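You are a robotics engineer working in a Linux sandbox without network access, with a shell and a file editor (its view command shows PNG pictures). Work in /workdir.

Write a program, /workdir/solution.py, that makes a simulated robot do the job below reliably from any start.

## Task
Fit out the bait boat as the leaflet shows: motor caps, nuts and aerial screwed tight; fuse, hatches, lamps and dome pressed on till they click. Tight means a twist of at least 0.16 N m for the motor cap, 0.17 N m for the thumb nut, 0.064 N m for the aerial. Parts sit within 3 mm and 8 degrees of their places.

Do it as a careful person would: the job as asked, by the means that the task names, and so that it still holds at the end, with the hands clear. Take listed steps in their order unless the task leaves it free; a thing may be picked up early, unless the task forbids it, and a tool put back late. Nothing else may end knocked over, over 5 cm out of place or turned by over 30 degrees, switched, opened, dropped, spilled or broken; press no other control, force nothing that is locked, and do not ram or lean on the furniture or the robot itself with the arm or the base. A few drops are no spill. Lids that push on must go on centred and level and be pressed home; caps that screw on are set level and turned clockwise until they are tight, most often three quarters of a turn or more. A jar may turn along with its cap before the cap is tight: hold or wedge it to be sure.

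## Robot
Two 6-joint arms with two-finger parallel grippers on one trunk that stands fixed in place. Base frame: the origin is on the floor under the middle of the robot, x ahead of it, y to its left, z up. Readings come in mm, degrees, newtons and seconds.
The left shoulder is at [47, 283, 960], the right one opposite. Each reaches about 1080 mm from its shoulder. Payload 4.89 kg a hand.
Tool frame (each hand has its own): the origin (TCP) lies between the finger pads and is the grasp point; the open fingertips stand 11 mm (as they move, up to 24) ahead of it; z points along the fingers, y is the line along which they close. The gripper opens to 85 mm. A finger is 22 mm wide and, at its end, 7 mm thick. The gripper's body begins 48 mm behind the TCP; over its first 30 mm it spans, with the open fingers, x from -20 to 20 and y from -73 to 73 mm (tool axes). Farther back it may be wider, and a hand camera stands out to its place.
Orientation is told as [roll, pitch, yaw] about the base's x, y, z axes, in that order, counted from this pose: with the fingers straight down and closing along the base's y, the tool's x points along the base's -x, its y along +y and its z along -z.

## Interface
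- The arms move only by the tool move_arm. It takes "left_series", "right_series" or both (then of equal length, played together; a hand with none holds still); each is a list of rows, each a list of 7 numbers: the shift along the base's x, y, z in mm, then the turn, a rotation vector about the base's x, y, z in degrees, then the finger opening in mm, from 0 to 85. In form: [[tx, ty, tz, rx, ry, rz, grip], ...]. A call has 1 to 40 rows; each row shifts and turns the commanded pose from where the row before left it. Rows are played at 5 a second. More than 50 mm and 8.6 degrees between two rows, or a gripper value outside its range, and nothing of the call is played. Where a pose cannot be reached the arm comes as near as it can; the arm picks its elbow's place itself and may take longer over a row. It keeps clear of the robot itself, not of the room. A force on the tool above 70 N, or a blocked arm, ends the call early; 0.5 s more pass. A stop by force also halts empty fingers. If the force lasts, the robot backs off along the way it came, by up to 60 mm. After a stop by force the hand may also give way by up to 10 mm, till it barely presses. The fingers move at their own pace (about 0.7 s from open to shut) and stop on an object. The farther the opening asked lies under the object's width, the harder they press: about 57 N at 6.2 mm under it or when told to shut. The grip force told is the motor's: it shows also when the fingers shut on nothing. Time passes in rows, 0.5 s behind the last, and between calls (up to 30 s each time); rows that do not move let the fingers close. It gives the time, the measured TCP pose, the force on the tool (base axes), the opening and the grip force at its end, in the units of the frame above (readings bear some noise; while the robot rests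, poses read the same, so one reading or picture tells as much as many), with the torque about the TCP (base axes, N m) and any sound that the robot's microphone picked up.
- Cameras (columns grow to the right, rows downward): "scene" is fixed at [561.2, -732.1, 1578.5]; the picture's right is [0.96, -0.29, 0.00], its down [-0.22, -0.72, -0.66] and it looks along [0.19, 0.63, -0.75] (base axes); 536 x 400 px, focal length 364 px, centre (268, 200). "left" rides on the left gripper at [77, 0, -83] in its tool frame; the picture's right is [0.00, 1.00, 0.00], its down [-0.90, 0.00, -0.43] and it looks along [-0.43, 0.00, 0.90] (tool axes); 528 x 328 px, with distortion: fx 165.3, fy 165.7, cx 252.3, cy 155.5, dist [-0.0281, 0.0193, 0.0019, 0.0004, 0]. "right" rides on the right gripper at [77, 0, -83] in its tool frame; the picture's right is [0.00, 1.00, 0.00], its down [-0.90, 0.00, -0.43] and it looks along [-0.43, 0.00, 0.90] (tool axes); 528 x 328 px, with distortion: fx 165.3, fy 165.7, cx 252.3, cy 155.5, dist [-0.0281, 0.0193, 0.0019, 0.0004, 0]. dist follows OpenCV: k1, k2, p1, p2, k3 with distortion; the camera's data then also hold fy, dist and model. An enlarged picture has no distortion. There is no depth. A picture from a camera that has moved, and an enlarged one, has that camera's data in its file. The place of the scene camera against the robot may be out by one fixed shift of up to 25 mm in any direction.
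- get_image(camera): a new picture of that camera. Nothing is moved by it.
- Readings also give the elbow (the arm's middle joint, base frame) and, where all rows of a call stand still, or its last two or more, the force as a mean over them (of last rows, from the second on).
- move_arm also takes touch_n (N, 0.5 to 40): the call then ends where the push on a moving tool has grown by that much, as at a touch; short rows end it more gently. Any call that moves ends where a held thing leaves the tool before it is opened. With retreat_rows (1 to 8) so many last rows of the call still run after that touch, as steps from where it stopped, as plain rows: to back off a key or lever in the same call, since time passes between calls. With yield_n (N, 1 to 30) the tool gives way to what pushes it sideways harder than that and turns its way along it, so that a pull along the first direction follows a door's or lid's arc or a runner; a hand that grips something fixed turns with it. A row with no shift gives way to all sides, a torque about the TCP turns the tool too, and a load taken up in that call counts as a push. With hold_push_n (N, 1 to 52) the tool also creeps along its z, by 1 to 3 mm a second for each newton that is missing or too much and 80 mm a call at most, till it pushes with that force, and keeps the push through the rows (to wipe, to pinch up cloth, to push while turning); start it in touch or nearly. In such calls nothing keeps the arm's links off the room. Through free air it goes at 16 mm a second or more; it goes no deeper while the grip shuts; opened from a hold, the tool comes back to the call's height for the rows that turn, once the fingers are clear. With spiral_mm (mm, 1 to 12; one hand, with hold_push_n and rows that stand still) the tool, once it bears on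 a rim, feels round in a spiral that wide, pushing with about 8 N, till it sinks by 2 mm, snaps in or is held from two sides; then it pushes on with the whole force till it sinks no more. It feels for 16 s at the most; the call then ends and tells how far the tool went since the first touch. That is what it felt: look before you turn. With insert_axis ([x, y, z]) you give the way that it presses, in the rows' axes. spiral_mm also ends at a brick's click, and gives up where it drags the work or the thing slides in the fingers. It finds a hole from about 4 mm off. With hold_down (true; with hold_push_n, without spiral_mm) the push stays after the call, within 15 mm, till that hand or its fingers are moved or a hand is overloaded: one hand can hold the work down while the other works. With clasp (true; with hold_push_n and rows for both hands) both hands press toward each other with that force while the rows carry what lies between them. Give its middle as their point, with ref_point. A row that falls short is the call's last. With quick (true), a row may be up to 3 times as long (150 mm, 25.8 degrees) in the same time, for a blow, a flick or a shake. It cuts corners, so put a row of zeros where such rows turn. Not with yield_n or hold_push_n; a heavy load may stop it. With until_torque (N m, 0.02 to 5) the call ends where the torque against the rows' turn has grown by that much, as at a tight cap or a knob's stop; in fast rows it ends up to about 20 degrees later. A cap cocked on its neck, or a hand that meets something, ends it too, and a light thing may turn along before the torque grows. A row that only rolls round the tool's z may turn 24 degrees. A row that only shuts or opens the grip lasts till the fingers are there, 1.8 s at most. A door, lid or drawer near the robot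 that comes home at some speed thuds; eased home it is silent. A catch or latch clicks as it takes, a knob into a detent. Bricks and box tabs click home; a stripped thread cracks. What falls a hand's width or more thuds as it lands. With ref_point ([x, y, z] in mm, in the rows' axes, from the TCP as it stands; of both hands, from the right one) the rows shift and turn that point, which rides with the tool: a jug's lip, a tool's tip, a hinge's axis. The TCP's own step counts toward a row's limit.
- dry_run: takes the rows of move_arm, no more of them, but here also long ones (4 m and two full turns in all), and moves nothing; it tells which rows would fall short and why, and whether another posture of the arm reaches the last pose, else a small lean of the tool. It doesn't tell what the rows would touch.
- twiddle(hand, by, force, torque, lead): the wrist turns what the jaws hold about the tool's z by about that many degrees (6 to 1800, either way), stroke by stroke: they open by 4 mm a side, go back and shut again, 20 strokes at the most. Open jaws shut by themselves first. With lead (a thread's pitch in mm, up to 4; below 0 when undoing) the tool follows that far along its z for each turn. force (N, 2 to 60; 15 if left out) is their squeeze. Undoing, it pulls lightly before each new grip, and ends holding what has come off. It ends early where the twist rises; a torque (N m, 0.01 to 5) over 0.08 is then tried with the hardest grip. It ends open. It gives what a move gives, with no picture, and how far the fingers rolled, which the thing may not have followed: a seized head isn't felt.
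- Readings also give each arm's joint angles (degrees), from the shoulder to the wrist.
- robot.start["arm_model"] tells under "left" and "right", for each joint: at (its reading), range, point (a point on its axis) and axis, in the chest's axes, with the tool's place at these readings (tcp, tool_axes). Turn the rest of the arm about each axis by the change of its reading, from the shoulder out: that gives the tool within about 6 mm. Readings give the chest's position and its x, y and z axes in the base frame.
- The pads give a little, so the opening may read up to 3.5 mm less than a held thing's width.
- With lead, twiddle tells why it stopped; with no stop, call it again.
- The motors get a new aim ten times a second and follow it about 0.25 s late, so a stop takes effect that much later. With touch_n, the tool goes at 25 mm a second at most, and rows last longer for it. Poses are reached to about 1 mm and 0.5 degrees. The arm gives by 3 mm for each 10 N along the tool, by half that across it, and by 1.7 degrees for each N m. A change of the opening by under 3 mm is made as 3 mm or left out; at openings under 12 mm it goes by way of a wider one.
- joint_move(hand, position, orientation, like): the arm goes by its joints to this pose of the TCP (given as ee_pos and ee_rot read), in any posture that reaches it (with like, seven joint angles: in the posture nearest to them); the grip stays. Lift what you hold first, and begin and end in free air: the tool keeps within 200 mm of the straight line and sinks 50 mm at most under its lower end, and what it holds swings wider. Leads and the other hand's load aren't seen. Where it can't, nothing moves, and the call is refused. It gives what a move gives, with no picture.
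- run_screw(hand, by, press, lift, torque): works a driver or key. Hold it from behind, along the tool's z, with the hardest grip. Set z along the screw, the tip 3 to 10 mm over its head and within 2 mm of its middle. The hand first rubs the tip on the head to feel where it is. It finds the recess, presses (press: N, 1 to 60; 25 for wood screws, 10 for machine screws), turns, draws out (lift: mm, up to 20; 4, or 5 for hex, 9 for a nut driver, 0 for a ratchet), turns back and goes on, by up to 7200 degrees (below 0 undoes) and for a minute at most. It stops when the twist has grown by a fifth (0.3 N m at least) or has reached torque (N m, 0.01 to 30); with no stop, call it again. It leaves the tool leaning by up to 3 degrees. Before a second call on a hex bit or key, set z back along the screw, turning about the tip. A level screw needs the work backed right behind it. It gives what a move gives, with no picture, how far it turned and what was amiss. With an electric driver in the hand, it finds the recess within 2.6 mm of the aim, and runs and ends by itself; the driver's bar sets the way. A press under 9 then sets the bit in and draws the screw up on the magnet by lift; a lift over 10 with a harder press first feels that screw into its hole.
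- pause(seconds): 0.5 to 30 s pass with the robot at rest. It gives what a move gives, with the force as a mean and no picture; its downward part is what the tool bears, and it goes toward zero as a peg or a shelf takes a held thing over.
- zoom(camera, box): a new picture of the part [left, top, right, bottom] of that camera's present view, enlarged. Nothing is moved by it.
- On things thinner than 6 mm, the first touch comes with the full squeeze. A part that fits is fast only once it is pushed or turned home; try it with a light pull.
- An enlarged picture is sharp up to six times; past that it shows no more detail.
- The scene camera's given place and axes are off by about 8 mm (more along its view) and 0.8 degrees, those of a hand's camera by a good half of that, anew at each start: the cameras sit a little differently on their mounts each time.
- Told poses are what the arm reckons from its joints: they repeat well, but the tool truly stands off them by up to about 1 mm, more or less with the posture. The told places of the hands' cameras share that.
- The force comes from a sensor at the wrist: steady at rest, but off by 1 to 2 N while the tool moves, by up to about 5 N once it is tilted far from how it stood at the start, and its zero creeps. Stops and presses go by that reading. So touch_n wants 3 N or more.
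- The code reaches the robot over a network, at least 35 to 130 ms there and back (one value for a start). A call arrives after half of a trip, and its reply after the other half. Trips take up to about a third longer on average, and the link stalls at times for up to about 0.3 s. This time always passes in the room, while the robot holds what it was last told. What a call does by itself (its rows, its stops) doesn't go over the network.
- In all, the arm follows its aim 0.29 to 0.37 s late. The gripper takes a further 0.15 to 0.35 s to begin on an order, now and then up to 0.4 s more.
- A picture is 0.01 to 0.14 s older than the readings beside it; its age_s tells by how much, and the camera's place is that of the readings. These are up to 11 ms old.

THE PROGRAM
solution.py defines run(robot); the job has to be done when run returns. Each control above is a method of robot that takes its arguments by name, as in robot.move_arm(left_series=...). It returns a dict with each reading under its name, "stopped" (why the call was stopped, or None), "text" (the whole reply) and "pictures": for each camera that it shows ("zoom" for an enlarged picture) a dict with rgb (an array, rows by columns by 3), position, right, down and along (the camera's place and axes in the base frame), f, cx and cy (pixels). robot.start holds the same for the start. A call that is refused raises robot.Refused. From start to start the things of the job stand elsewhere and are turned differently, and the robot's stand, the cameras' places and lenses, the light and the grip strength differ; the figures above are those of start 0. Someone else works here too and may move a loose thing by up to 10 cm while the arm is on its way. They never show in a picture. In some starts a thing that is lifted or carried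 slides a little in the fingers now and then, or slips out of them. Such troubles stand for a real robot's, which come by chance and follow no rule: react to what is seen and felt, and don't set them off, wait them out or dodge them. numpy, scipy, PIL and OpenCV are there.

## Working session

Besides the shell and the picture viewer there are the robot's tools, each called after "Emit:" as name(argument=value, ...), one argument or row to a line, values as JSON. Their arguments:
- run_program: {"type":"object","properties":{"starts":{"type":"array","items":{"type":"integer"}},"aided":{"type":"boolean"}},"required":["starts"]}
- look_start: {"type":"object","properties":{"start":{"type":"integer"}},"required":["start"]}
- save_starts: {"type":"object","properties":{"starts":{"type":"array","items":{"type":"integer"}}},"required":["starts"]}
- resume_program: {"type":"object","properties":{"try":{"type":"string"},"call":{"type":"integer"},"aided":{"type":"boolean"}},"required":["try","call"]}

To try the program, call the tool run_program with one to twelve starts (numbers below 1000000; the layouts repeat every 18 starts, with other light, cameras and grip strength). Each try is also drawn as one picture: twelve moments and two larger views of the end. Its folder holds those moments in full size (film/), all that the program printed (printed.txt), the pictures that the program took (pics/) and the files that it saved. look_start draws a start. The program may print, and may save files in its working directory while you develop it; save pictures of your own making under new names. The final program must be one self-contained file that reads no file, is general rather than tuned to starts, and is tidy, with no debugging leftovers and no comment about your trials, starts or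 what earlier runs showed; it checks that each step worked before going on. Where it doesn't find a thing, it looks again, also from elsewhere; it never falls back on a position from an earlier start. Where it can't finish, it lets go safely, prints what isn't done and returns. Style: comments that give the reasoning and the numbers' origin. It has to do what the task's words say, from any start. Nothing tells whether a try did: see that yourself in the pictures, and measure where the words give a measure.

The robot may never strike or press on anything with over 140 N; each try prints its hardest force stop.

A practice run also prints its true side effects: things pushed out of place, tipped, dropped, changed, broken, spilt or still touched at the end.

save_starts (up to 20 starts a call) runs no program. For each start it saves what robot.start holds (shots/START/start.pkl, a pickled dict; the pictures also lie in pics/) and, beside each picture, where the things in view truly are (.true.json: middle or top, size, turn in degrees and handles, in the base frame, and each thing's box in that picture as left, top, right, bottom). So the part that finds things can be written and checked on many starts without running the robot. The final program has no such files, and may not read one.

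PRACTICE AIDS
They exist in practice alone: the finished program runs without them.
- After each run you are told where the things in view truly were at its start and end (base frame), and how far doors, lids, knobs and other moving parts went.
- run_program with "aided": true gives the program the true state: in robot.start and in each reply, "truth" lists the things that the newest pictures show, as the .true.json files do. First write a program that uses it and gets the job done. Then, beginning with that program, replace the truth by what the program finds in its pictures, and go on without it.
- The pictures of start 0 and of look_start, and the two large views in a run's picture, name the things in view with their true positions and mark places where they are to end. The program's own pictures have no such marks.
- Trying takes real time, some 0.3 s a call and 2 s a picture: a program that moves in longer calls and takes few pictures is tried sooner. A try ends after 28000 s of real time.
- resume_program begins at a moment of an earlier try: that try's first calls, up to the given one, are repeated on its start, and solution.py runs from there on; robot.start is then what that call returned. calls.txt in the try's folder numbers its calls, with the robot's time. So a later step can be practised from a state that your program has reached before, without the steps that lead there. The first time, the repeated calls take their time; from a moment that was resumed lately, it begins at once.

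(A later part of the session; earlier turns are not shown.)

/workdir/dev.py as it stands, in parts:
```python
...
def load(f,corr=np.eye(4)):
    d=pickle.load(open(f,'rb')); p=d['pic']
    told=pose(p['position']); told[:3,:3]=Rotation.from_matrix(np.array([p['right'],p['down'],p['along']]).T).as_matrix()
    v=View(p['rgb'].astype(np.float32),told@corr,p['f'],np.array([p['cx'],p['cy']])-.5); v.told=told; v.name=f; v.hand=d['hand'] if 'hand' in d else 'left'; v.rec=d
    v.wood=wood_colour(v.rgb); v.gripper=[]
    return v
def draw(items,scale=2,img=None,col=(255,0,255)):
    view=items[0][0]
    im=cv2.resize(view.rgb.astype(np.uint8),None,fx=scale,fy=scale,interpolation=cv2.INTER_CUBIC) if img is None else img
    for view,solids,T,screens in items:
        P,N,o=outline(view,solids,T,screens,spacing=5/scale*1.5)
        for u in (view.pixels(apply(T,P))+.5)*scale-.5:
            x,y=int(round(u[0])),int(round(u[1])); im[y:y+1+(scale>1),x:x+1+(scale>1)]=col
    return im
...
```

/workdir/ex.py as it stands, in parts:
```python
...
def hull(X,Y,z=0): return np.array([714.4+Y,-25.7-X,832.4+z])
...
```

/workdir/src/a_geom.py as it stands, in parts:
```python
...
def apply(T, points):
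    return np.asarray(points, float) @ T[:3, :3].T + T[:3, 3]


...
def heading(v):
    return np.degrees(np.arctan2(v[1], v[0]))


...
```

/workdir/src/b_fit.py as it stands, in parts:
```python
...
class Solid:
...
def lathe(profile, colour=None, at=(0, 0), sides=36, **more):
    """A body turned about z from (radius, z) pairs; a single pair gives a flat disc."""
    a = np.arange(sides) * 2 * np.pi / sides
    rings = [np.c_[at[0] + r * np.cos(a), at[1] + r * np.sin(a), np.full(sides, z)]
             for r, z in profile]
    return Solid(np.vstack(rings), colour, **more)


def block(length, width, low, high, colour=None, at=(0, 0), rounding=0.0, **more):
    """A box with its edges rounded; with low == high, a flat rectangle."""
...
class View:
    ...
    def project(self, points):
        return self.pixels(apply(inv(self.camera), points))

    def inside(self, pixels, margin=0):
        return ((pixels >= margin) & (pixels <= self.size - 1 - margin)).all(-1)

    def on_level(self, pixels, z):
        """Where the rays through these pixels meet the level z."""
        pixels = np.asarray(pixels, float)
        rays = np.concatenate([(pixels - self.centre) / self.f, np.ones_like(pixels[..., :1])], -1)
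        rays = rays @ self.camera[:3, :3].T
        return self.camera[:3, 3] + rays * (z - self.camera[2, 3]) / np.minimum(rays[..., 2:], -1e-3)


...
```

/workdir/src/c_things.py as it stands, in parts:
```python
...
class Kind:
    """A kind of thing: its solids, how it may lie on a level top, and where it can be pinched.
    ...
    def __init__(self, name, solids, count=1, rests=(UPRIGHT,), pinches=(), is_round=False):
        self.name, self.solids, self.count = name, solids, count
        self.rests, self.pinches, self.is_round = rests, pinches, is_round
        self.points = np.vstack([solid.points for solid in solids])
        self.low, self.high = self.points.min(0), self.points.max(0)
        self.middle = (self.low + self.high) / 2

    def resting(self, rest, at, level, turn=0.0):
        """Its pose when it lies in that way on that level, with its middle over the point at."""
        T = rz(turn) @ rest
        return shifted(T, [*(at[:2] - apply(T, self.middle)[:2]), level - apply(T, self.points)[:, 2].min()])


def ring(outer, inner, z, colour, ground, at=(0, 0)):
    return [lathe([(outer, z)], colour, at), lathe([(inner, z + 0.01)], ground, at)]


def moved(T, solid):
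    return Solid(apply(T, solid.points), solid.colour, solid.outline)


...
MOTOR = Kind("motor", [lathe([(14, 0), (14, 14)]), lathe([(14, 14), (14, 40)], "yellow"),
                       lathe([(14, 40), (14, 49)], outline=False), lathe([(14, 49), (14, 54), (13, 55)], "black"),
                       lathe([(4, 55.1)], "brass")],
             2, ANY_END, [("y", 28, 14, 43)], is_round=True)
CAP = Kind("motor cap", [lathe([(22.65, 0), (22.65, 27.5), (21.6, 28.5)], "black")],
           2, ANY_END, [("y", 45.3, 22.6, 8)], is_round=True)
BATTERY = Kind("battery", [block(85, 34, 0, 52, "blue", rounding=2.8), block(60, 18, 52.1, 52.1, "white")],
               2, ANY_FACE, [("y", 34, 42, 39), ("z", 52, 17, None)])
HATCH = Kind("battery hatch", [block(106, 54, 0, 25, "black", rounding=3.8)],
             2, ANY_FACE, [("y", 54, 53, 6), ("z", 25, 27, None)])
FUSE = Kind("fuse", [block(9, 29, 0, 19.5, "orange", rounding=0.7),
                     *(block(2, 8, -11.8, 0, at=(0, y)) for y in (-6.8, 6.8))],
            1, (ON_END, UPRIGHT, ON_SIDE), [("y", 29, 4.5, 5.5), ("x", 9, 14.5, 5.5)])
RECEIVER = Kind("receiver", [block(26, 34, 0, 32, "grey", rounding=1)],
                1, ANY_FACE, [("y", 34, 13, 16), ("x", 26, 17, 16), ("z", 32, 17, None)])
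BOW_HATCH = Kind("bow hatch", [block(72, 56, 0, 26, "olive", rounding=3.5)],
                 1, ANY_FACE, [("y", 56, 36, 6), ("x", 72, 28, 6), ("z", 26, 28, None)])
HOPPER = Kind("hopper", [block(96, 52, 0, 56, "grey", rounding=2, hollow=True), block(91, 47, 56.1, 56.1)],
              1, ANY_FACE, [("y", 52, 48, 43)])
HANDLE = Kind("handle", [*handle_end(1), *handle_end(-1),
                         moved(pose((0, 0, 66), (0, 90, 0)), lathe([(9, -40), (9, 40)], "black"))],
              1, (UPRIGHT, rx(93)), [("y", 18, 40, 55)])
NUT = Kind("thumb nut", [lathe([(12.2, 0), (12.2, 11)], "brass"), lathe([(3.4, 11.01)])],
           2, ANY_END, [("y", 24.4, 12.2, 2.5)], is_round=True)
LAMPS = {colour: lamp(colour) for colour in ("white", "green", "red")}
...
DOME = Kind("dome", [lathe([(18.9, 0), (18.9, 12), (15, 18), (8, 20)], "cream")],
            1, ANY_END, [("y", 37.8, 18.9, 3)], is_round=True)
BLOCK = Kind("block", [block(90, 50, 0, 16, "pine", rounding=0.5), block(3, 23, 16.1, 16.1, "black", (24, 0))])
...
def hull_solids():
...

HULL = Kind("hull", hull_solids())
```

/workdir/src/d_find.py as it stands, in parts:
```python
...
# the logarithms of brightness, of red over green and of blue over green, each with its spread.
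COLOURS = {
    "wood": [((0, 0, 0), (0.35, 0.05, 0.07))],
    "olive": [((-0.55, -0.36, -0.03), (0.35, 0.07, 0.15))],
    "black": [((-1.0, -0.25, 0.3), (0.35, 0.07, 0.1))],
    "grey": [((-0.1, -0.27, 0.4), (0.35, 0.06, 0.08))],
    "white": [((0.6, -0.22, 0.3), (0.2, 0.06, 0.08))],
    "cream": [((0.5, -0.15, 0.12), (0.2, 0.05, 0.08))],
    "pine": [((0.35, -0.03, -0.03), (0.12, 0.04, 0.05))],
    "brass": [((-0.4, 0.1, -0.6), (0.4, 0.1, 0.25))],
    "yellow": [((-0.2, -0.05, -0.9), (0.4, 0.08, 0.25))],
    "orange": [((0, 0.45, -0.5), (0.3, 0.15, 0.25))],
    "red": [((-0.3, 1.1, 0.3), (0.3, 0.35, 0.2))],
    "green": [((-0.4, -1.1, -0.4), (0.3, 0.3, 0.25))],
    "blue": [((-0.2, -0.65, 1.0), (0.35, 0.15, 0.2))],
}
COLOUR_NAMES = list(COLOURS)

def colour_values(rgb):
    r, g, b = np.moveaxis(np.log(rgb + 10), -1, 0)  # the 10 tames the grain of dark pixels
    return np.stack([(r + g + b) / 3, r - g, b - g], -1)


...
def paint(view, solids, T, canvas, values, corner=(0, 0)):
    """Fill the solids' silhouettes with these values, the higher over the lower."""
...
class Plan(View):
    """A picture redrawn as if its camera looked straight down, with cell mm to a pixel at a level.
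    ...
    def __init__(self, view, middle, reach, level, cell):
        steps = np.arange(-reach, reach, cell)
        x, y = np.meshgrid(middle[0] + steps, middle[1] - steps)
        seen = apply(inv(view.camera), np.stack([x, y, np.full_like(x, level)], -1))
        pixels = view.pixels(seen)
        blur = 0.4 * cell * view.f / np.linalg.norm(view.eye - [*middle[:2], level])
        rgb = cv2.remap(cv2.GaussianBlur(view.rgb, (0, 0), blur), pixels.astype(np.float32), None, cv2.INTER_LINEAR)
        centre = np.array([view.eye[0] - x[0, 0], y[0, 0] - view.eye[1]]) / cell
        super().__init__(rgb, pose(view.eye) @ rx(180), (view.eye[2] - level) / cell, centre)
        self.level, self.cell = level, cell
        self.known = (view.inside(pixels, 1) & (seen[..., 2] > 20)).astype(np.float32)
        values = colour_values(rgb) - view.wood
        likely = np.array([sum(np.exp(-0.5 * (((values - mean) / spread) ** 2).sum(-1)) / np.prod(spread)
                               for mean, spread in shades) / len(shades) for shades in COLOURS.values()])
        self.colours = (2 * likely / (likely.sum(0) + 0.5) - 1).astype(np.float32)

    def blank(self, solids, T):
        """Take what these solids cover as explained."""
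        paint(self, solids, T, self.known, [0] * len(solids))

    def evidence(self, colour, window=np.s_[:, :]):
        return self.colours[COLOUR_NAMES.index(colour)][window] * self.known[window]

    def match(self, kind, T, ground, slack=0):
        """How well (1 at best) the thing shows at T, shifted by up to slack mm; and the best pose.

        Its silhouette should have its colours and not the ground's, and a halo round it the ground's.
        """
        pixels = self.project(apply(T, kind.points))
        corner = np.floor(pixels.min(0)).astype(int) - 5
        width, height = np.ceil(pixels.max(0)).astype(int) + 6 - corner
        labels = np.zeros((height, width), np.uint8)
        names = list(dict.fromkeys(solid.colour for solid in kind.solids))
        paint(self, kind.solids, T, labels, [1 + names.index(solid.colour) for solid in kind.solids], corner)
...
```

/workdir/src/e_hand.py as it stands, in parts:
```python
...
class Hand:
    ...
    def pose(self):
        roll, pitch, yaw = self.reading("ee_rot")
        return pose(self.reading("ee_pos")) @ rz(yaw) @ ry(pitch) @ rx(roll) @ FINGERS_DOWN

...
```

```bash
cd /workdir && python - <<'E'
import re
s=open('src/c_things.py').read()
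s=s.replace('''        self.middle = (self.low + self.high) / 2

''','''        self.middle = (self.low + self.high) / 2
        self.colour = next((s.colour for s in solids if s.colour not in (None, "black")), "black")

''',1)
s=s.replace('''HULL = Kind("hull", hull_solids())
''','''HULL = Kind("hull", hull_solids())
# The leaflet is an A3 sheet on a stand that leans back by 30 degrees; its origin is under its front edge.
LEAFLET = Kind("leaflet", [Solid([(x, y, z) for y in (-212, 212) for x, z in ((0, 0), (151, 262))], "white")])


class Thing:
    def __init__(self, kind, where):
        self.kind, self.pose, self.fitted = kind, where, False

    @property
    def middle(self):
        return apply(self.pose, self.kind.middle)
''')
open('src/c_things.py','w').write(s)
s=open('src/d_find.py').read()
s+='''

def find_leaflet(views, hull, level):
    """The pose behind the hull at which its sheet is bright in the views, and the bench round it is not."""
    across, up = (g.ravel() for g in np.meshgrid(np.linspace(-200, 200, 11), (12, 60, 150, 250)))
    sheet = apply(ry(30), np.c_[0 * up, across, up])
    round_it = apply(ry(30), [(0, y, z) for y in (-227, 227) for z in (15, 40, 70, 100, 150, 200)])
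    points = np.vstack([sheet, round_it, np.c_[np.full(22, -15), np.linspace(-200, 200, 22), np.zeros(22)]])
    signs = np.where(np.arange(len(points)) < len(sheet), 1, -1)
    poses = np.array([pose((hull[0, 3] + x, hull[1, 3] + y, level), (0, 0, turn))
                      for x in range(130, 480, 10) for y in range(-300, 301, 15) for turn in range(-21, 22, 3)])
    spots = np.einsum("nij,pj->npi", poses[:, :3, :3], points) + poses[:, None, :3, 3]
    score = 0
    for view in views:
        values = colour_values(view.rgb) - view.wood
        paper = ((values[..., 0] > 0.2) & (values[..., 2] > 0.12)).astype(np.float32)
        paper = cv2.morphologyEx(paper, cv2.MORPH_CLOSE, np.ones((15, 15))) * 2 - 1
        pixels = view.project(spots)
        column, row = np.moveaxis(np.clip(pixels, 0, view.size - 1).astype(int), -1, 0)
        score = score + (paper[row, column] * view.inside(pixels)) @ signs
    return poses[score.argmax()]
'''
open('src/d_find.py','w').write(s)
E
cat > t11.py <<'E'
exec(open('dev.py').read())
import time
cal=pickle.load(open('cal10.pkl','rb'))
def views(st):
    V=[]
    for h in SIDE:
        W=[load(f'runs/010_start{st}/{h}_{n}.pkl',cal[st][h][0]) for n in ('s0','s1','c0','c1','c2')]
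        w=next(v.wood for v in W if v.wood is not None)
        for v in W:
            if v.wood is None: v.wood=w
        V+=W
    return V
if __name__=='__main__':
  ims=[]
  for st in cal:
    if st==24: continue
    V=views(st); H=cal[st]['right'][1]; t=time.time()
    L=find_leaflet(V,H,H[2,3]-92)
    x,sg,sh=fit(lambda x:[(v,LEAFLET.solids,inv(v.camera)@L@pose((x[0],x[1],0),(0,0,x[2])),()) for v in V],[0,0,0],[10,10,3],(10,7,5,3,2))
    print(st,L[:3,3]-H[:3,3],heading(L[:3,0]).round(),x,round(sh,2),round(time.time()-t,1))
    L=L@pose((x[0],x[1],0),(0,0,x[2]))
    v=load(f'runs/010_start{st}/left_w.pkl',cal[st]['left'][0]); 
    for v in (v,V[6]): ims.append(cv2.resize(draw([(v,LEAFLET.solids,inv(v.camera)@L,())],1),(352,219)))
  sheet(ims,'v/a.png',4)
E
python t11.py
```

```text
20 [250. -90. -92.] 0.0 [ 0.16 -3.52 -1.66] 0.82 1.5
21 [280. -60. -92.] 0.0 [ 4.36 -0.1  -0.55] 0.82 1.4
22 [230. -30. -92.] 9.0 [ 1.64 -7.36 -0.69] 0.83 1.4
23 [280. -60. -92.] -6.0 [-0.4   1.01  1.82] 0.78 1.5
25 [260. -90. -92.] -9.0 [ 0.95  2.66 -1.6 ] 0.86 1.4
26 [210. -30. -92.] 0.0 [ 1.36  0.27 -1.69] 0.7 1.4
27 [ 280. -105.  -92.] -3.0 [-2.18  1.1  -0.99] 0.8 1.5
28 [260. -75. -92.] -9.0 [1.04 1.39 2.12] 0.75 1.4
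29 [ 250. -105.  -92.] 9.0 [  1.9  -10.08  -0.25] 0.87 1.4
30 [ 280. -105.  -92.] 3.0 [ 0.45 -4.75  1.61] 0.79 1.5
31 [240.  30. -92.] -18.0 [-3.89  1.94  1.1 ] 0.92 1.5
```

View /workdir/v/a.png

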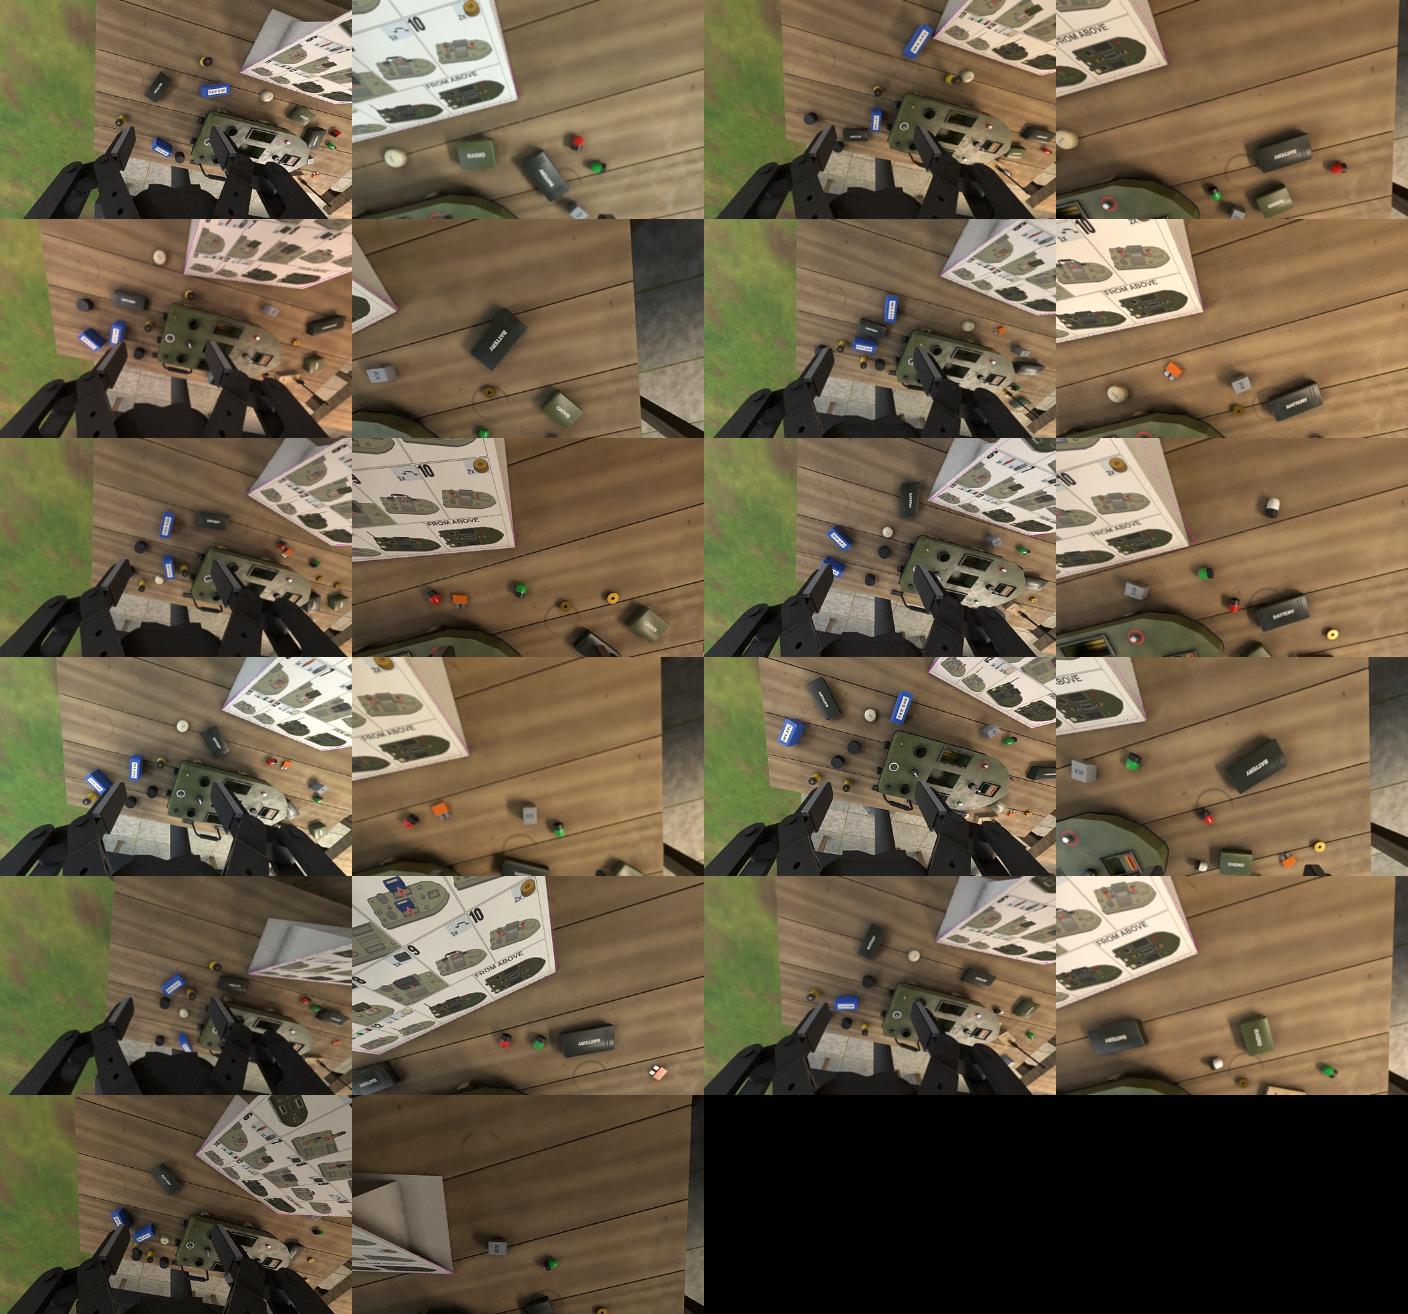

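```bash
cd /workdir && python - <<'E'
s=open('src/c_things.py').read()
s=s.replace('''LEAFLET = Kind("leaflet", [Solid([(x, y, z) for y in (-212, 212) for x, z in ((0, 0), (151, 262))], "white")])
''','''LEAFLET = Kind("leaflet", [Solid([(x, y, z) for y in (-212, 212) for x, z in ((0, 0), (151, 262))], "white"),
                           Solid([(x, y, z) for y in (-214, 214) for x, z in ((1, 0), (152, 262), (240, 0))],
                                 outline=False)])
''')
open('src/c_things.py','w').write(s)
s=open('src/d_find.py').read()
s=s.replace('range(-21, 22, 3)','range(-30, 31, 3)')
s=s.replace('''    def match(self, kind, T, ground, slack=0):
        """How well (1 at best) the thing shows at T, shifted by up to slack mm; and the best pose.
''','''    def shows(self, kind, T):
        """The share of the thing at T that lies in the picture, with nothing known in the way."""
        pixels = self.project(apply(T, kind.samples))
        column, row = np.clip(pixels, 0, self.size - 1).astype(int).T
        return float(np.mean(self.known[row, column] * self.inside(pixels)))

    def guesses(self, kind, rests, level, ground):
        """The best pose of the kind at each of the largest patches of its colour, with its score."""
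        size = kind.high - kind.low
        blur = np.sort(size)[1] / 4 / self.cell
        patches = cv2.GaussianBlur(np.maximum(self.evidence(kind.colour), 0), (0, 0), blur)
        found = []
        for _ in range(2 * kind.count + 3):
            row, column = np.unravel_index(patches.argmax(), patches.shape)
            if patches[row, column] < 0.06:
                break
            cv2.circle(patches, (int(column), int(row)), int(0.5 * size.max() / self.cell + 2 * blur), 0, -1)
            at = self.on_level((column, row), level + size.min() / 2)
            found.append(max((self.match(kind, kind.resting(rest, at, level, turn), ground, 8 + 0.45 * size.max())
                              for rest in rests for turn in kind.turns(rest)), key=lambda m: m[0]))
        return found

    def match(self, kind, T, ground, slack=0):
        """How well (1 at best) the thing shows at T, shifted by up to slack mm; and the best pose.
''')
open('src/d_find.py','w').write(s)
s=open('src/c_things.py').read()
s=s.replace('''

def ring(''','''
    def turns(self, rest):
        """The turns about the vertical that look different when it lies in that way."""
        upright = abs(rest[2, 2]) > 0.9
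        if upright and self.is_round:
            return [0]
        step = np.clip(700 / (self.high - self.low).max(), 4, 18)  # its ends move by 6 mm
        return np.arange(0, 180 if upright and self.pinches else 360, step)


def ring(''',1)
s=s.replace('''        self.colour = next(''','''        self.samples = (0.8 * self.points + 0.2 * self.middle)[::1 + len(self.points) // 40]
        self.colour = next(''')
open('src/c_things.py','w').write(s)
E
cat > t12.py <<'E'
__name__='x'
exec(open('t11.py').read())
import json
PARTS=[HANDLE,HATCH,HOPPER,BATTERY,BLOCK,BOW_HATCH,CAP,DOME,MOTOR,RECEIVER,FUSE,*LAMPS.values(),NUT]
NAME={'handle':'carry handle','hopper':'bait hopper','battery':'battery pack','motor':'drive motor'}
def support(plans,kind,T,ground='wood'):
    sh=[p.shows(kind,T) for p in plans]
    return sum(p.match(kind,T,ground,3)[0] for p,s in zip(plans,sh) if s>.3)/max(1,sum(s for s in sh if s>.3))
def settle(V,things,kind,T,reaches=(8,5,3,2,2)):
    c=apply(T,kind.middle)
    at=lambda x: pose(c+[x[0],x[1],0],(0,0,x[2]))@pose(-c)@T
    near=[t for t in things if t.kind in(HULL,) or np.linalg.norm(t.middle-c)<150]
    U=[v for v in V if v.inside(v.project(c))]
    scr=[[(t.kind.solids[:1] if t.kind is HULL else t.kind.solids,inv(v.camera)@t.pose) for t in near] for v in U]
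    x,sg,sh=fit(lambda x:[(v,kind.solids,inv(v.camera)@at(x),s) for v,s in zip(U,scr)],[0,0,0],[4,4,8],reaches)
    return at(x),sh
res={}
for st in ([int(a) for a in sys.argv[1:]] or cal):
    if st==24: continue
    t0=time.time()
    V=views(st); H=cal[st]['right'][1]; level=H[2,3]-92
    L=find_leaflet(V,H,level)
    things=[Thing(HULL,H),Thing(LEAFLET,L)]
    plans=[Plan(v,v.on_level(v.size/2,level),480,level+12,2.5) for v in V]
    for p in plans:
        for t in things: p.blank(t.kind.solids,t.pose)
    truth=json.load(open(f'shots/{st%18}/pics/000_scene.true.json'))['things']
    for h in SIDE: truth+=json.load(open(f'shots/{st%18}/pics/000_{h}.true.json'))['things']
    line=[]
    for kind in PARTS:
        G=sorted((g for p in plans for g in p.guesses(kind,kind.rests[:1],level,'wood')),key=lambda g:-g[0])
        C=[]
        for s,T in G[:8*kind.count+4]:
            if s<.15 or any(np.linalg.norm(T[:3,3]-U[:3,3])<6 for _,U,_ in C): continue
            T,sh=settle(V,things,kind,T); C.append((support(plans,kind,T),T,sh))
        for k in range(kind.count+1):
            C=sorted([(support(plans,kind,T),T,sh) for _,T,sh in C],key=lambda c:-c[0]*c[2])
            if not C:
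                if k<kind.count: line.append(f'{kind.name}:NONE')
                break
            s,T,sh=C.pop(0)
            if k==kind.count:
                if s*sh>.1: line.append(f'(next {s:.2f}/{sh:.2f})')
                break
            t=Thing(kind,T); things.append(t)
            C=[c for c in C if np.linalg.norm(apply(c[1],kind.middle)-t.middle)>20]
            for p in plans: p.blank(kind.solids,T)
            d=[np.linalg.norm(np.array(u['centre'][:2])-t.middle[:2]) for u in truth if u['name']==NAME.get(kind.name,kind.name)]
            line.append(f'{kind.name}:{s:.2f}/{sh:.2f}'+(f'[{min(d):.0f}]' if d and min(d)>3 else ''))
    print(st,round(time.time()-t0),' '.join(line),flush=True)
    res[st]=[(t.kind.name,t.pose) for t in things]
pickle.dump(res,open('found10.pkl','wb'))
E
timeout 560 python t12.py
```

```text
20 15 handle:0.10/0.54 battery hatch:0.53/1.00 battery hatch:0.42/0.90 (next 0.43/0.50) hopper:0.23/0.83 battery:0.72/0.99 battery:0.55/1.00 block:0.36/0.65 (next 0.33/0.34) bow hatch:0.52/0.92 motor cap:0.53/1.00 motor cap:0.35/1.00 (next 0.31/0.51) dome:0.68/0.98 (next 0.48/0.28) motor:0.45/0.82 motor:0.29/0.87 receiver:0.06/0.68[626] fuse:0.69/0.88 white lamp:0.28/0.51 (next 0.14/0.72) green lamp:0.40/0.88 red lamp:0.46/0.97 thumb nut:0.75/0.95 thumb nut:0.58/1.00
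21 16 handle:0.27/0.91 battery hatch:0.64/0.96 battery hatch:0.50/0.92 (next 0.35/0.53) hopper:0.19/0.81 battery:0.65/0.95 battery:0.54/1.00 block:0.49/0.73 bow hatch:0.45/0.97 (next 0.25/0.43) motor cap:0.58/1.00 motor cap:0.31/1.00 (next 0.33/0.32) dome:0.38/0.92 (next 0.57/0.24) motor:0.40/0.81 motor:0.30/0.91 receiver:0.02/0.37[346] fuse:0.10/0.88 white lamp:0.27/0.96 (next 0.31/0.52) green lamp:0.44/0.99 red lamp:0.30/0.69[3] thumb nut:0.65/0.87 thumb nut:0.49/0.92
22 15 handle:0.41/0.93 battery hatch:0.50/0.93 battery hatch:0.40/0.99 (next 0.41/0.56) hopper:0.15/0.81 battery:0.65/0.99 battery:0.51/1.00 block:0.35/0.77 bow hatch:0.48/0.91 (next 0.35/0.50) motor cap:0.67/1.00 motor cap:0.52/0.32[1043] (next 0.13/0.97) dome:0.70/1.00 (next 0.62/0.27) motor:0.35/0.88 motor:NONE receiver:0.40/0.38[674] fuse:0.65/0.78 white lamp:0.38/1.00 green lamp:0.45/0.96 red lamp:0.27/1.00 thumb nut:0.69/0.97 thumb nut:0.20/1.00 (next 0.29/0.55)
23 14 handle:0.23/0.88 battery hatch:0.58/1.00 battery hatch:0.45/0.93 (next 0.43/0.78) hopper:0.19/0.83 battery:0.59/0.95 battery:0.52/0.82 block:0.26/0.86 bow hatch:0.52/0.97[3] (next 0.29/0.42) motor cap:0.49/1.00 motor cap:0.44/1.00 (next 0.47/0.29) dome:0.45/0.95 (next 0.54/0.19) motor:0.39/0.87 motor:0.25/0.93 receiver:0.16/0.92 fuse:0.72/0.89 white lamp:0.11/0.81 green lamp:0.48/0.98 red lamp:0.28/0.98 thumb nut:0.78/0.93 thumb nut:0.63/0.76
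25 16 handle:0.18/0.91 battery hatch:0.55/0.97 battery hatch:0.50/0.99 (next 0.31/0.46) hopper:0.25/0.83 battery:0.64/0.95 battery:0.57/0.87[3] block:0.35/0.89 bow hatch:0.42/0.99 (next 0.29/0.42) motor cap:0.58/1.00 motor cap:0.55/0.99 (next 0.30/0.38) dome:0.59/0.96 (next 0.43/0.43) motor:0.01/0.17[14] motor:NONE receiver:0.28/0.19[194] fuse:0.73/0.90 white lamp:0.36/1.00 green lamp:0.40/1.00 red lamp:0.46/0.99 thumb nut:0.64/0.92 thumb nut:0.64/0.90
26 15 handle:0.21/0.91 battery hatch:0.56/0.99 battery hatch:0.54/0.94 (next 0.41/0.91) hopper:0.27/0.83 battery:0.62/1.00 battery:0.58/0.99 block:0.39/0.88 bow hatch:0.39/0.93 motor cap:0.45/0.99 motor cap:0.38/1.00 (next 0.30/0.56) dome:0.54/0.92 (next 0.45/0.36) motor:0.22/0.88 motor:0.02/0.85 receiver:-0.02/0.32 fuse:0.51/0.91 white lamp:0.44/1.00 green lamp:0.33/1.00 red lamp:0.39/0.89 thumb nut:0.58/0.94 thumb nut:0.51/0.89
27 14 handle:0.27/0.89 battery hatch:0.66/0.93 battery hatch:0.48/0.97 (next 0.59/0.57) hopper:0.05/0.68 battery:0.63/1.00 battery:0.60/0.99 block:0.33/0.72 bow hatch:0.38/0.98 (next 0.39/0.43) motor cap:0.69/1.00 motor cap:0.55/0.98 (next 0.42/0.39) dome:0.61/0.99 (next 0.56/0.32) motor:0.34/0.89 motor:0.32/0.82 receiver:0.17/0.71[6] fuse:0.78/0.92 white lamp:0.11/0.97 green lamp:0.44/0.98 red lamp:0.42/0.99 thumb nut:0.70/0.77 thumb nut:0.16/0.99
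28 14 handle:0.40/0.94 battery hatch:0.61/0.95 battery hatch:0.50/1.00[4] (next 0.54/0.60) hopper:0.25/0.87 battery:0.73/0.92 battery:0.64/1.00[4] block:0.30/0.81 bow hatch:0.50/0.93 motor cap:0.60/1.00 motor cap:0.57/1.00 (next 0.26/0.56) dome:0.62/0.96 (next 0.46/0.28) motor:0.52/0.93 motor:0.32/0.89 receiver:-0.00/0.22[543] fuse:0.57/0.83 white lamp:0.30/0.96 green lamp:0.38/0.88 red lamp:0.46/0.94 thumb nut:0.52/0.86 thumb nut:0.45/0.87
29 13 handle:0.13/0.58 battery hatch:0.47/1.00 battery hatch:0.55/0.83[3] (next 0.43/0.50) hopper:0.16/0.76 battery:0.61/0.90 battery:0.53/0.68 block:0.39/0.70 bow hatch:0.25/0.78[4] (next 0.30/0.36) motor cap:0.27/0.89 motor cap:0.26/0.87 (next 0.29/0.43) dome:0.56/0.86 (next 0.41/0.47) motor:0.36/0.69 motor:0.32/0.74 receiver:0.00/0.88[732] fuse:0.24/0.89 white lamp:0.33/0.93 (next 0.28/0.44) green lamp:0.39/0.98 red lamp:0.33/0.99 thumb nut:0.71/1.00 thumb nut:0.35/0.92
30 14 handle:0.20/0.88 battery hatch:0.51/0.92 battery hatch:0.48/0.92 (next 0.40/0.36) hopper:0.14/0.73 battery:0.62/1.00 battery:0.62/1.00 block:0.29/0.85 bow hatch:0.54/0.91 (next 0.33/0.42) motor cap:0.50/1.00 motor cap:0.47/0.98 dome:0.62/0.98 motor:0.28/0.91 motor:0.27/0.81 receiver:0.02/0.41[516] fuse:0.24/0.71 white lamp:0.24/0.51 (next 0.13/0.97) green lamp:0.35/1.00 red lamp:0.26/0.99 thumb nut:0.66/0.80 thumb nut:0.20/0.98
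31 13 handle:0.21/0.90 battery hatch:0.43/0.99 battery hatch:0.41/0.96 (next 0.30/0.56) hopper:0.31/0.84 battery:0.62/0.97 battery:0.53/1.00 block:0.25/0.85 bow hatch:0.26/0.96 motor cap:0.40/1.00 motor cap:0.34/1.00 (next 0.25/0.63) dome:0.66/1.00 (next 0.32/0.63) motor:0.49/0.90 motor:NONE receiver:NONE fuse:0.25/0.90 white lamp:0.26/0.53 green lamp:0.36/1.00 red lamp:0.38/0.95 thumb nut:0.80/0.96 thumb nut:0.34/0.92 (next 0.21/0.58)
```

```bash
cd /workdir && cat > t13.py <<'E'
__name__='x'
exec(open('t11.py').read())
import json
src=open('t12.py').read(); exec(src[src.index('PARTS='):src.index('res={}')])
found=pickle.load(open('found10.pkl','rb'))
KN={NAME.get(k.name,k.name):k for k in PARTS}
K={k.name:k for k in PARTS+[HULL,LEAFLET]}
S={}; allth={}
for st in found:
    V=views(st); H=cal[st]['right'][1]; level=H[2,3]-92
    truth={}
    for h in ('scene','left','right'):
        for u in json.load(open(f'shots/{st%18}/pics/000_{h}.true.json'))['things']: truth[u['name'],tuple(u['centre'])]=u
    things=[Thing(K[n],T) for n,T in found[st] if n not in('receiver','motor','motor cap')]
    for u in truth.values():
        k=KN.get(u['name'])
        if k in(RECEIVER,MOTOR,CAP):
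            T=k.resting(UPRIGHT,np.array(u['centre']),level,u['yaw']); things.append(Thing(k,T))
    things=[t for t in things if t.kind in(HULL,LEAFLET) or settle(V,things[:2],t.kind,t.pose,(2,))[1]>.62]
    allth[st]=[(t.kind.name,t.pose) for t in things]
    for v in V:
        lab=np.zeros(v.rgb.shape[:2],np.uint8); keys=[None]
        for t in things[:2]+sorted(things[2:],key=lambda t:-np.linalg.norm(t.middle-v.eye))+[Thing(Kind('h',[HULL.solids[0]]),H)][:0]:
            vals=[]
            for s in t.kind.solids:
                key=(t.kind.name,s.colour)
                if key not in keys: keys.append(key)
                vals.append(keys.index(key))
            paint(v,t.kind.solids,t.pose,lab,vals)
        hm=np.zeros_like(lab); paint(v,HULL.solids[:1],H,hm,[1])
        val=colour_values(cv2.GaussianBlur(v.rgb,(0,0),.7))-v.wood
        P=v.on_level(np.stack(np.meshgrid(np.arange(528),np.arange(328)),-1),level)-H[:3,3]
        for i,key in enumerate(keys):
            m=(lab==i)
            if i==0: m&=(P[...,0]>-230)&(P[...,0]<250)&(np.abs(P[...,1])<550); key=('bench','wood')
            if key[0]!='hull': m&=hm==0
            m=cv2.erode(m.astype(np.uint8),np.ones((3,3)))>0
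            if m.sum()>8 and key[1]:
                x=val[m]; S.setdefault(key,[]).append(x[np.random.randint(len(x),size=60)])
pickle.dump((S,allth),open('col10.pkl','wb'))
for key in sorted(S,key=lambda k:k[1]):
    x=np.vstack(S[key]); q=np.percentile(x,[5,16,50,84,95],axis=0)
    print(f'{key[1]:7s}{key[0]:14s}',q[:,0],q[:,1],q[:,2])
E
python t13.py
```

```text
black  hull           [-1.84 -1.47 -1.01 -0.64 -0.38] [-0.25 -0.23 -0.19 -0.06  0.04] [-0.53 -0.29 -0.01  0.15  0.22]
black  battery hatch  [-1.28 -0.95 -0.69 -0.24  0.13] [-0.23 -0.22 -0.18 -0.13 -0.08] [0.01 0.06 0.15 0.24 0.28]
black  motor          [-1.05 -0.88 -0.66 -0.3  -0.16] [-0.21 -0.19 -0.14 -0.07 -0.02] [0.04 0.13 0.23 0.29 0.32]
black  handle         [-1.27 -1.05 -0.79 -0.55 -0.27] [-0.21 -0.18 -0.13 -0.04 -0.  ] [0.02 0.09 0.23 0.29 0.33]
black  motor cap      [-1.64 -1.4  -0.78 -0.25 -0.14] [-0.22 -0.2  -0.15 -0.04  0.01] [0.02 0.08 0.24 0.31 0.34]
black  red lamp       [-1.22 -0.94 -0.67 -0.36 -0.08] [-0.17 -0.12 -0.01  0.64  1.06] [0.01 0.07 0.18 0.26 0.3 ]
black  green lamp     [-1.37 -1.09 -0.74 -0.31 -0.07] [-1.25 -0.83 -0.15 -0.05  0.01] [-0.56 -0.34  0.08  0.21  0.25]
black  block          [-1.19 -1.13 -0.9   0.05  0.29] [-0.2  -0.18 -0.09 -0.03  0.05] [-0.08  0.    0.17  0.3   0.32]
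black  white lamp     [-1.66 -1.21 -0.77 -0.14  0.44] [-0.19 -0.16 -0.11 -0.03  0.02] [0.   0.08 0.19 0.25 0.28]
blue   battery        [-1.01 -0.8  -0.41 -0.05  0.18] [-0.68 -0.61 -0.48 -0.33 -0.21] [0.53 0.66 0.77 0.86 0.9 ]
brass  hull           [-0.61 -0.39  0.01  0.32  0.46] [-0.1  -0.07 -0.01  0.05  0.09] [-0.65 -0.52 -0.33 -0.16 -0.03]
brass  motor          [-0.67 -0.56 -0.32  0.31  0.48] [-0.07 -0.04  0.03  0.09  0.12] [-0.6  -0.5  -0.31 -0.17 -0.07]
brass  thumb nut      [-0.99 -0.81 -0.44  0.33  0.78] [-0.16  0.01  0.1   0.15  0.21] [-0.77 -0.67 -0.56 -0.31  0.19]
cream  dome           [-0.2   0.18  0.47  0.62  0.7 ] [-0.15 -0.14 -0.11 -0.08 -0.05] [0.01 0.05 0.1  0.14 0.16]
green  hull           [-0.35 -0.26 -0.15 -0.05  0.03] [-1.   -0.91 -0.77 -0.65 -0.6 ] [-0.46 -0.42 -0.33 -0.24 -0.2 ]
green  green lamp     [-0.76 -0.64 -0.4  -0.18  0.02] [-1.44 -1.33 -1.07 -0.78 -0.55] [-0.67 -0.63 -0.52 -0.36 -0.23]
grey   hopper         [-0.86 -0.69 -0.33 -0.04  0.09] [-0.21 -0.2  -0.14 -0.06 -0.01] [0.04 0.1  0.23 0.3  0.31]
grey   receiver       [-0.59 -0.35  0.11  0.34  0.44] [-0.19 -0.18 -0.15 -0.11 -0.07] [0.14 0.2  0.25 0.28 0.3 ]
olive  hull           [-0.72 -0.51 -0.31 -0.16 -0.04] [-0.26 -0.24 -0.21 -0.17 -0.12] [-0.21 -0.15 -0.08  0.04  0.12]
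olive  bow hatch      [-0.89 -0.65 -0.3   0.07  0.4 ] [-0.23 -0.21 -0.18 -0.15 -0.12] [-0.19 -0.16 -0.08  0.04  0.14]
orange fuse           [-0.55 -0.23 -0.13  0.44  0.82] [-0.11  0.14  0.45  0.52  0.55] [-0.97 -0.9  -0.53  0.03  0.2 ]
pine   block          [-0.78 -0.36  0.28  0.48  0.54] [-0.06 -0.04 -0.02  0.    0.05] [-0.12 -0.04 -0.    0.03  0.06]
red    hull           [-0.5  -0.43 -0.33 -0.22 -0.17] [0.34 0.52 0.68 0.8  0.91] [-0.09 -0.06  0.    0.06  0.14]
red    red lamp       [-0.79 -0.64 -0.41 -0.1   0.18] [0.42 0.66 0.96 1.18 1.3 ] [-0.07 -0.01  0.12  0.2   0.26]
white  hull           [0.   0.3  0.54 0.68 0.75] [-0.21 -0.2  -0.17 -0.16 -0.15] [0.13 0.18 0.21 0.25 0.28]
white  battery        [0.26 0.46 0.67 0.76 0.82] [-0.21 -0.19 -0.16 -0.15 -0.14] [0.2  0.21 0.23 0.28 0.34]
white  white lamp     [0.2  0.34 0.62 0.75 0.8 ] [-0.19 -0.18 -0.16 -0.13 -0.11] [0.17 0.18 0.22 0.25 0.27]
wood   bench          [-0.52 -0.26 -0.01  0.14  0.24] [-0.05 -0.02  0.    0.03  0.04] [-0.05 -0.03  0.    0.04  0.08]
yellow motor          [-0.97 -0.73 -0.41 -0.12  0.  ] [-0.03 -0.    0.04  0.08  0.09] [-1.32 -1.19 -0.87 -0.52 -0.3 ]
```

```bash
cd /workdir && python - <<'E'
s=open('src/d_find.py').read()
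a=s.index('COLOURS = {'); b=s.index('COLOUR_NAMES')
s=s[:a]+'''COLOURS = {
    "wood": [((0, 0, 0), (0.16, 0.035, 0.05)), ((-0.45, 0, 0), (0.3, 0.04, 0.06))],  # lit, shaded
    "olive": [((-0.3, -0.2, -0.07), (0.35, 0.045, 0.1))],
    "black": [((-0.8, -0.16, 0.2), (0.42, 0.06, 0.09))],
    "grey": [((-0.05, -0.15, 0.24), (0.33, 0.05, 0.06))],
    "white": [((0.62, -0.17, 0.23), (0.2, 0.035, 0.05))],
    "cream": [((0.47, -0.11, 0.1), (0.22, 0.035, 0.05))],
    "pine": [((0.38, -0.02, 0), (0.14, 0.035, 0.05))],
    "brass": [((-0.4, 0.1, -0.55), (0.4, 0.07, 0.17)), ((0.4, 0.03, -0.35), (0.25, 0.08, 0.2))],  # dull, in glare
    "yellow": [((-0.4, 0.04, -0.87), (0.33, 0.06, 0.28))],
    "orange": [((-0.13, 0.46, -0.7), (0.25, 0.1, 0.25)), ((0.45, 0.2, -0.05), (0.25, 0.1, 0.15))],
    "red": [((-0.4, 0.95, 0.12), (0.3, 0.27, 0.12))],
    "green": [((-0.4, -1.05, -0.5), (0.3, 0.28, 0.16))],
    "blue": [((-0.4, -0.48, 0.76), (0.37, 0.14, 0.13))],
}
'''+s[b:]
a=s.index('        likely = np.array('); b=s.index('    def blank')
s=s[:a]+'''        likely = np.array([sum(np.exp(-0.5 * (((values - mean) / spread) ** 2).sum(-1)) for mean, spread in shades)
                           for shades in COLOURS.values()])
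        rival = np.array([likely[1:].max(0)] + [likely[0]] * (len(likely) - 1))  # wood against all, all against wood
        self.colours = (2 * likely / (likely + rival + 0.02) - 1).astype(np.float32)

'''+s[b:]
open('src/d_find.py','w').write(s)
E
timeout 560 python t12.py
```

```text
20 16 handle:0.28/0.87 battery hatch:0.77/1.00 battery hatch:0.71/0.91 (next 0.62/0.51) hopper:0.50/0.82 battery:0.72/0.99 battery:0.66/1.00 block:0.32/0.65 bow hatch:0.73/0.91 motor cap:0.70/1.00 motor cap:0.60/1.00 (next 0.43/0.43) dome:0.77/0.98 (next 0.48/0.28) motor:0.57/0.88 motor:0.60/0.81 receiver:0.67/0.82 (next 0.46/0.44) fuse:0.80/0.91 white lamp:0.44/0.93 (next 0.34/0.46) green lamp:0.48/0.88 red lamp:0.58/0.97 thumb nut:0.76/1.00 thumb nut:0.75/0.95
21 17 handle:0.42/0.91 battery hatch:0.75/0.96 battery hatch:0.63/0.92 (next 0.47/0.53) hopper:0.47/0.81 (next 0.61/0.32) battery:0.66/0.95 battery:0.47/1.00 block:0.46/0.72 bow hatch:0.69/0.97 motor cap:0.63/1.00 motor cap:0.59/1.00 (next 0.33/0.34) dome:0.57/0.92 (next 0.48/0.24) motor:0.57/0.91 motor:0.57/0.80 receiver:0.64/0.95 (next 0.29/0.42) fuse:0.32/0.88 white lamp:0.47/0.96 (next 0.35/0.29) green lamp:0.48/0.99 red lamp:0.41/0.69[3] thumb nut:0.79/0.85 thumb nut:0.54/0.92
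22 16 handle:0.54/0.92 battery hatch:0.72/0.94 battery hatch:0.67/0.99 (next 0.47/0.56) hopper:0.46/0.81 (next 0.50/0.34) battery:0.74/0.99 battery:0.68/1.00 block:0.36/0.77 bow hatch:0.72/0.91 (next 0.27/0.53) motor cap:0.75/1.00 motor cap:0.53/0.97 (next 0.56/0.32) dome:0.76/1.00 (next 0.54/0.27) motor:0.59/0.87 motor:0.49/0.96 receiver:0.75/0.94 fuse:0.76/0.78 white lamp:0.63/0.83 (next 0.32/0.33) green lamp:0.48/0.96 red lamp:0.37/1.00 thumb nut:0.72/0.95 thumb nut:0.32/1.00
23 16 handle:0.33/0.88 battery hatch:0.74/1.00 battery hatch:0.62/0.93 (next 0.45/0.69) hopper:0.51/0.83 (next 0.33/0.36) battery:0.56/0.95 battery:0.56/0.83 block:0.24/0.86 bow hatch:0.74/0.97[3] (next 0.31/0.38) motor cap:0.72/1.00 motor cap:0.68/1.00 (next 0.48/0.40) dome:0.59/0.95 (next 0.48/0.35) motor:0.61/0.89 motor:0.57/0.94 receiver:0.62/0.95 (next 0.51/0.41) fuse:0.68/0.89 white lamp:0.42/0.81 (next 0.39/0.33) green lamp:0.50/0.78 red lamp:0.36/0.98 thumb nut:0.79/0.94 thumb nut:0.78/0.76
25 16 handle:0.33/0.90 battery hatch:0.80/0.97 battery hatch:0.63/0.99 (next 0.44/0.48) hopper:0.50/0.84 (next 0.49/0.39) battery:0.70/0.93[3] battery:0.57/0.87[3] block:0.39/0.89 bow hatch:0.73/0.99 (next 0.34/0.33) motor cap:0.70/1.00 motor cap:0.70/0.99 (next 0.42/0.32) dome:0.67/0.96 (next 0.54/0.23) motor:0.62/0.93 motor:0.43/0.93 receiver:0.62/0.93 (next 0.44/0.39) fuse:0.69/0.90 white lamp:0.55/1.00 (next 0.39/0.39) green lamp:0.40/1.00 red lamp:0.51/0.99 thumb nut:0.73/0.92 thumb nut:0.65/0.90
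26 16 handle:0.35/0.91 (next 0.32/0.36) battery hatch:0.73/0.99 battery hatch:0.70/0.94 (next 0.55/0.82) hopper:0.55/0.40[800] (next 0.32/0.32) battery:0.72/0.99 battery:0.70/1.00 block:0.27/0.88 bow hatch:0.67/0.93 (next 0.32/0.39) motor cap:0.67/1.00 motor cap:0.68/0.99 (next 0.49/0.49) dome:0.61/0.92 (next 0.52/0.22) motor:0.42/0.88 motor:0.31/0.85 receiver:0.76/0.99 (next 0.44/0.50) fuse:0.69/0.91 white lamp:0.68/0.96 green lamp:0.30/1.00 red lamp:0.41/0.89 thumb nut:0.72/0.89 thumb nut:0.64/0.94
27 15 handle:0.43/0.89 battery hatch:0.75/0.93 battery hatch:0.71/0.97 (next 0.64/0.49) hopper:0.44/0.41[567] (next 0.48/0.37) battery:0.76/1.00 battery:0.62/0.99 block:0.37/0.73 bow hatch:0.66/0.98 (next 0.33/0.65) motor cap:0.76/1.00 motor cap:0.59/0.95 (next 0.41/0.39) dome:0.69/0.99 (next 0.52/0.46) motor:0.67/0.82 motor:0.57/0.89 receiver:0.69/0.94 (next 0.53/0.54) fuse:0.78/0.92 white lamp:0.39/0.97 (next 0.42/0.31) green lamp:0.52/0.98 red lamp:0.48/0.99 thumb nut:0.63/0.77 thumb nut:0.29/0.99
28 18 handle:0.56/0.94 battery hatch:0.76/1.00[4] battery hatch:0.79/0.95 (next 0.61/0.60) hopper:0.56/0.87 (next 0.42/0.32) battery:0.76/1.00[4] battery:0.76/0.92 block:0.35/0.81 bow hatch:0.71/0.94 motor cap:0.72/1.00 motor cap:0.63/1.00 (next 0.50/0.33) dome:0.63/0.96 (next 0.51/0.36) motor:0.67/0.85 motor:0.62/0.91 receiver:0.78/0.83 (next 0.51/0.51) fuse:0.67/0.83 white lamp:0.56/0.96 green lamp:0.42/0.68 red lamp:0.52/0.92 thumb nut:0.76/0.89 thumb nut:0.64/0.87
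29 16 handle:0.24/0.57 (next 0.28/0.39) battery hatch:0.64/1.00 battery hatch:0.76/0.83 (next 0.60/0.53) hopper:0.40/0.78 (next 0.22/0.51) battery:0.74/0.90 battery:0.62/0.70 block:0.39/0.72 bow hatch:0.48/0.78[4] motor cap:0.60/0.83 motor cap:0.53/0.88 (next 0.33/0.45) dome:0.65/0.86 (next 0.49/0.34) motor:0.66/0.73 motor:0.60/0.69 receiver:0.52/0.97 fuse:0.75/0.90 white lamp:0.58/0.89 green lamp:0.44/0.98 red lamp:0.32/0.99 thumb nut:0.77/1.00 thumb nut:0.48/0.92
30 17 handle:0.27/0.25[105] battery hatch:0.73/0.92 battery hatch:0.72/0.92 (next 0.42/0.59) hopper:0.47/0.32[594] (next 0.37/0.40) battery:0.78/1.00 battery:0.58/1.00 block:0.23/0.29 bow hatch:0.71/0.91 motor cap:0.64/1.00 motor cap:0.61/0.98 (next 0.33/0.31) dome:0.70/0.98 motor:0.61/0.82 motor:0.56/0.89 receiver:0.67/0.97 (next 0.42/0.48) fuse:0.48/0.79 white lamp:0.40/0.97 (next 0.36/0.42) green lamp:0.43/1.00 red lamp:0.34/0.99 thumb nut:0.70/0.80 thumb nut:0.27/0.98
31 15 handle:0.34/0.90 (next 0.28/0.41) battery hatch:0.73/0.99 battery hatch:0.65/0.96 (next 0.50/0.53) hopper:0.55/0.84 (next 0.42/0.50) battery:0.69/0.97 battery:0.64/1.00 block:0.26/0.85 bow hatch:0.50/0.97 motor cap:0.63/1.00 motor cap:0.59/1.00 (next 0.43/0.31) dome:0.71/1.00 (next 0.51/0.33) motor:0.73/0.90 motor:0.60/0.96 receiver:0.64/0.97 (next 0.41/0.54) fuse:0.39/0.90 white lamp:0.33/1.00 (next 0.45/0.49) green lamp:0.44/1.00 red lamp:0.43/0.98 thumb nut:0.85/0.96 thumb nut:0.73/0.92
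```

```bash
cd /workdir && cat > t14.py <<'E'
__name__='x'
exec(open('t11.py').read())
found=pickle.load(open('found10.pkl','rb'))
ims=[]
for st in (21,25,28,31,23):
    V=views(st); H=cal[st]['right'][1]; level=H[2,3]-92
    B=dict(found[st])['block']
    best=None
    for x in (-25,25):
        T=B@pose((x,0,16))
        U=[v for v in V if v.inside(v.project(T[:3,3]))]
        y,sg,sh=fit(lambda y:[(v,AERIAL.solids,inv(v.camera)@T@pose(y),()) for v in U],[0,0,0],[3,3,6])
        print(st,x,y,sg,round(sh,2),len(U))
st=21;V=views(st); H=cal[st]['right'][1]
extra=[moved(pose((-190,y,-50),(0,-90,0)),lathe([(15,0),(15,25)])) for y in (-50,50)]+[block(20,240,-92,-60,at=(x,0)) for x in (-110,80)]
for st,k in ((21,0),(21,1),(25,0),(25,1),(28,2),(28,4)):
    V=views(st); H=cal[st]['right'][1]; v=V[k]; v.rgb=np.clip(v.rgb*1.4,0,255)
    ims.append(draw([(v,HULL.solids[:2]+extra,inv(v.camera)@H,())],1))
sheet(ims,'v/a.png',2)
E
python t14.py
```

```text
21 -25 [0.33 3.61 0.83] [1.48 0.91 2.57] 0.29 4
21 25 [-0.41  0.57  0.08] [1.46 1.76 5.9 ] 0.26 1
25 -25 [ 1.34 -1.39  3.39] [1.32 1.16 2.38] 0.23 4
25 25 [-0.12  0.19 -0.3 ] [1.1  0.83 3.35] 0.88 2
28 -25 [ 0.58 -1.09  0.08] [1.31 1.02 2.37] 0.27 4
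28 25 [-0.1   0.4   2.58] [0.61 0.63 1.8 ] 0.8 4
31 -25 [2.62 1.03 1.2 ] [1.44 1.26 5.77] 0.25 1
31 25 [-0.09 -0.04 -1.67] [1.54 0.54 4.39] 0.9 1
23 -25 [ 1.18 -0.69  0.35] [1.97 1.43 5.92] 0.21 1
23 25 [-0.5  -0.19 -0.81] [1.44 0.49 4.94] 0.85 1
```

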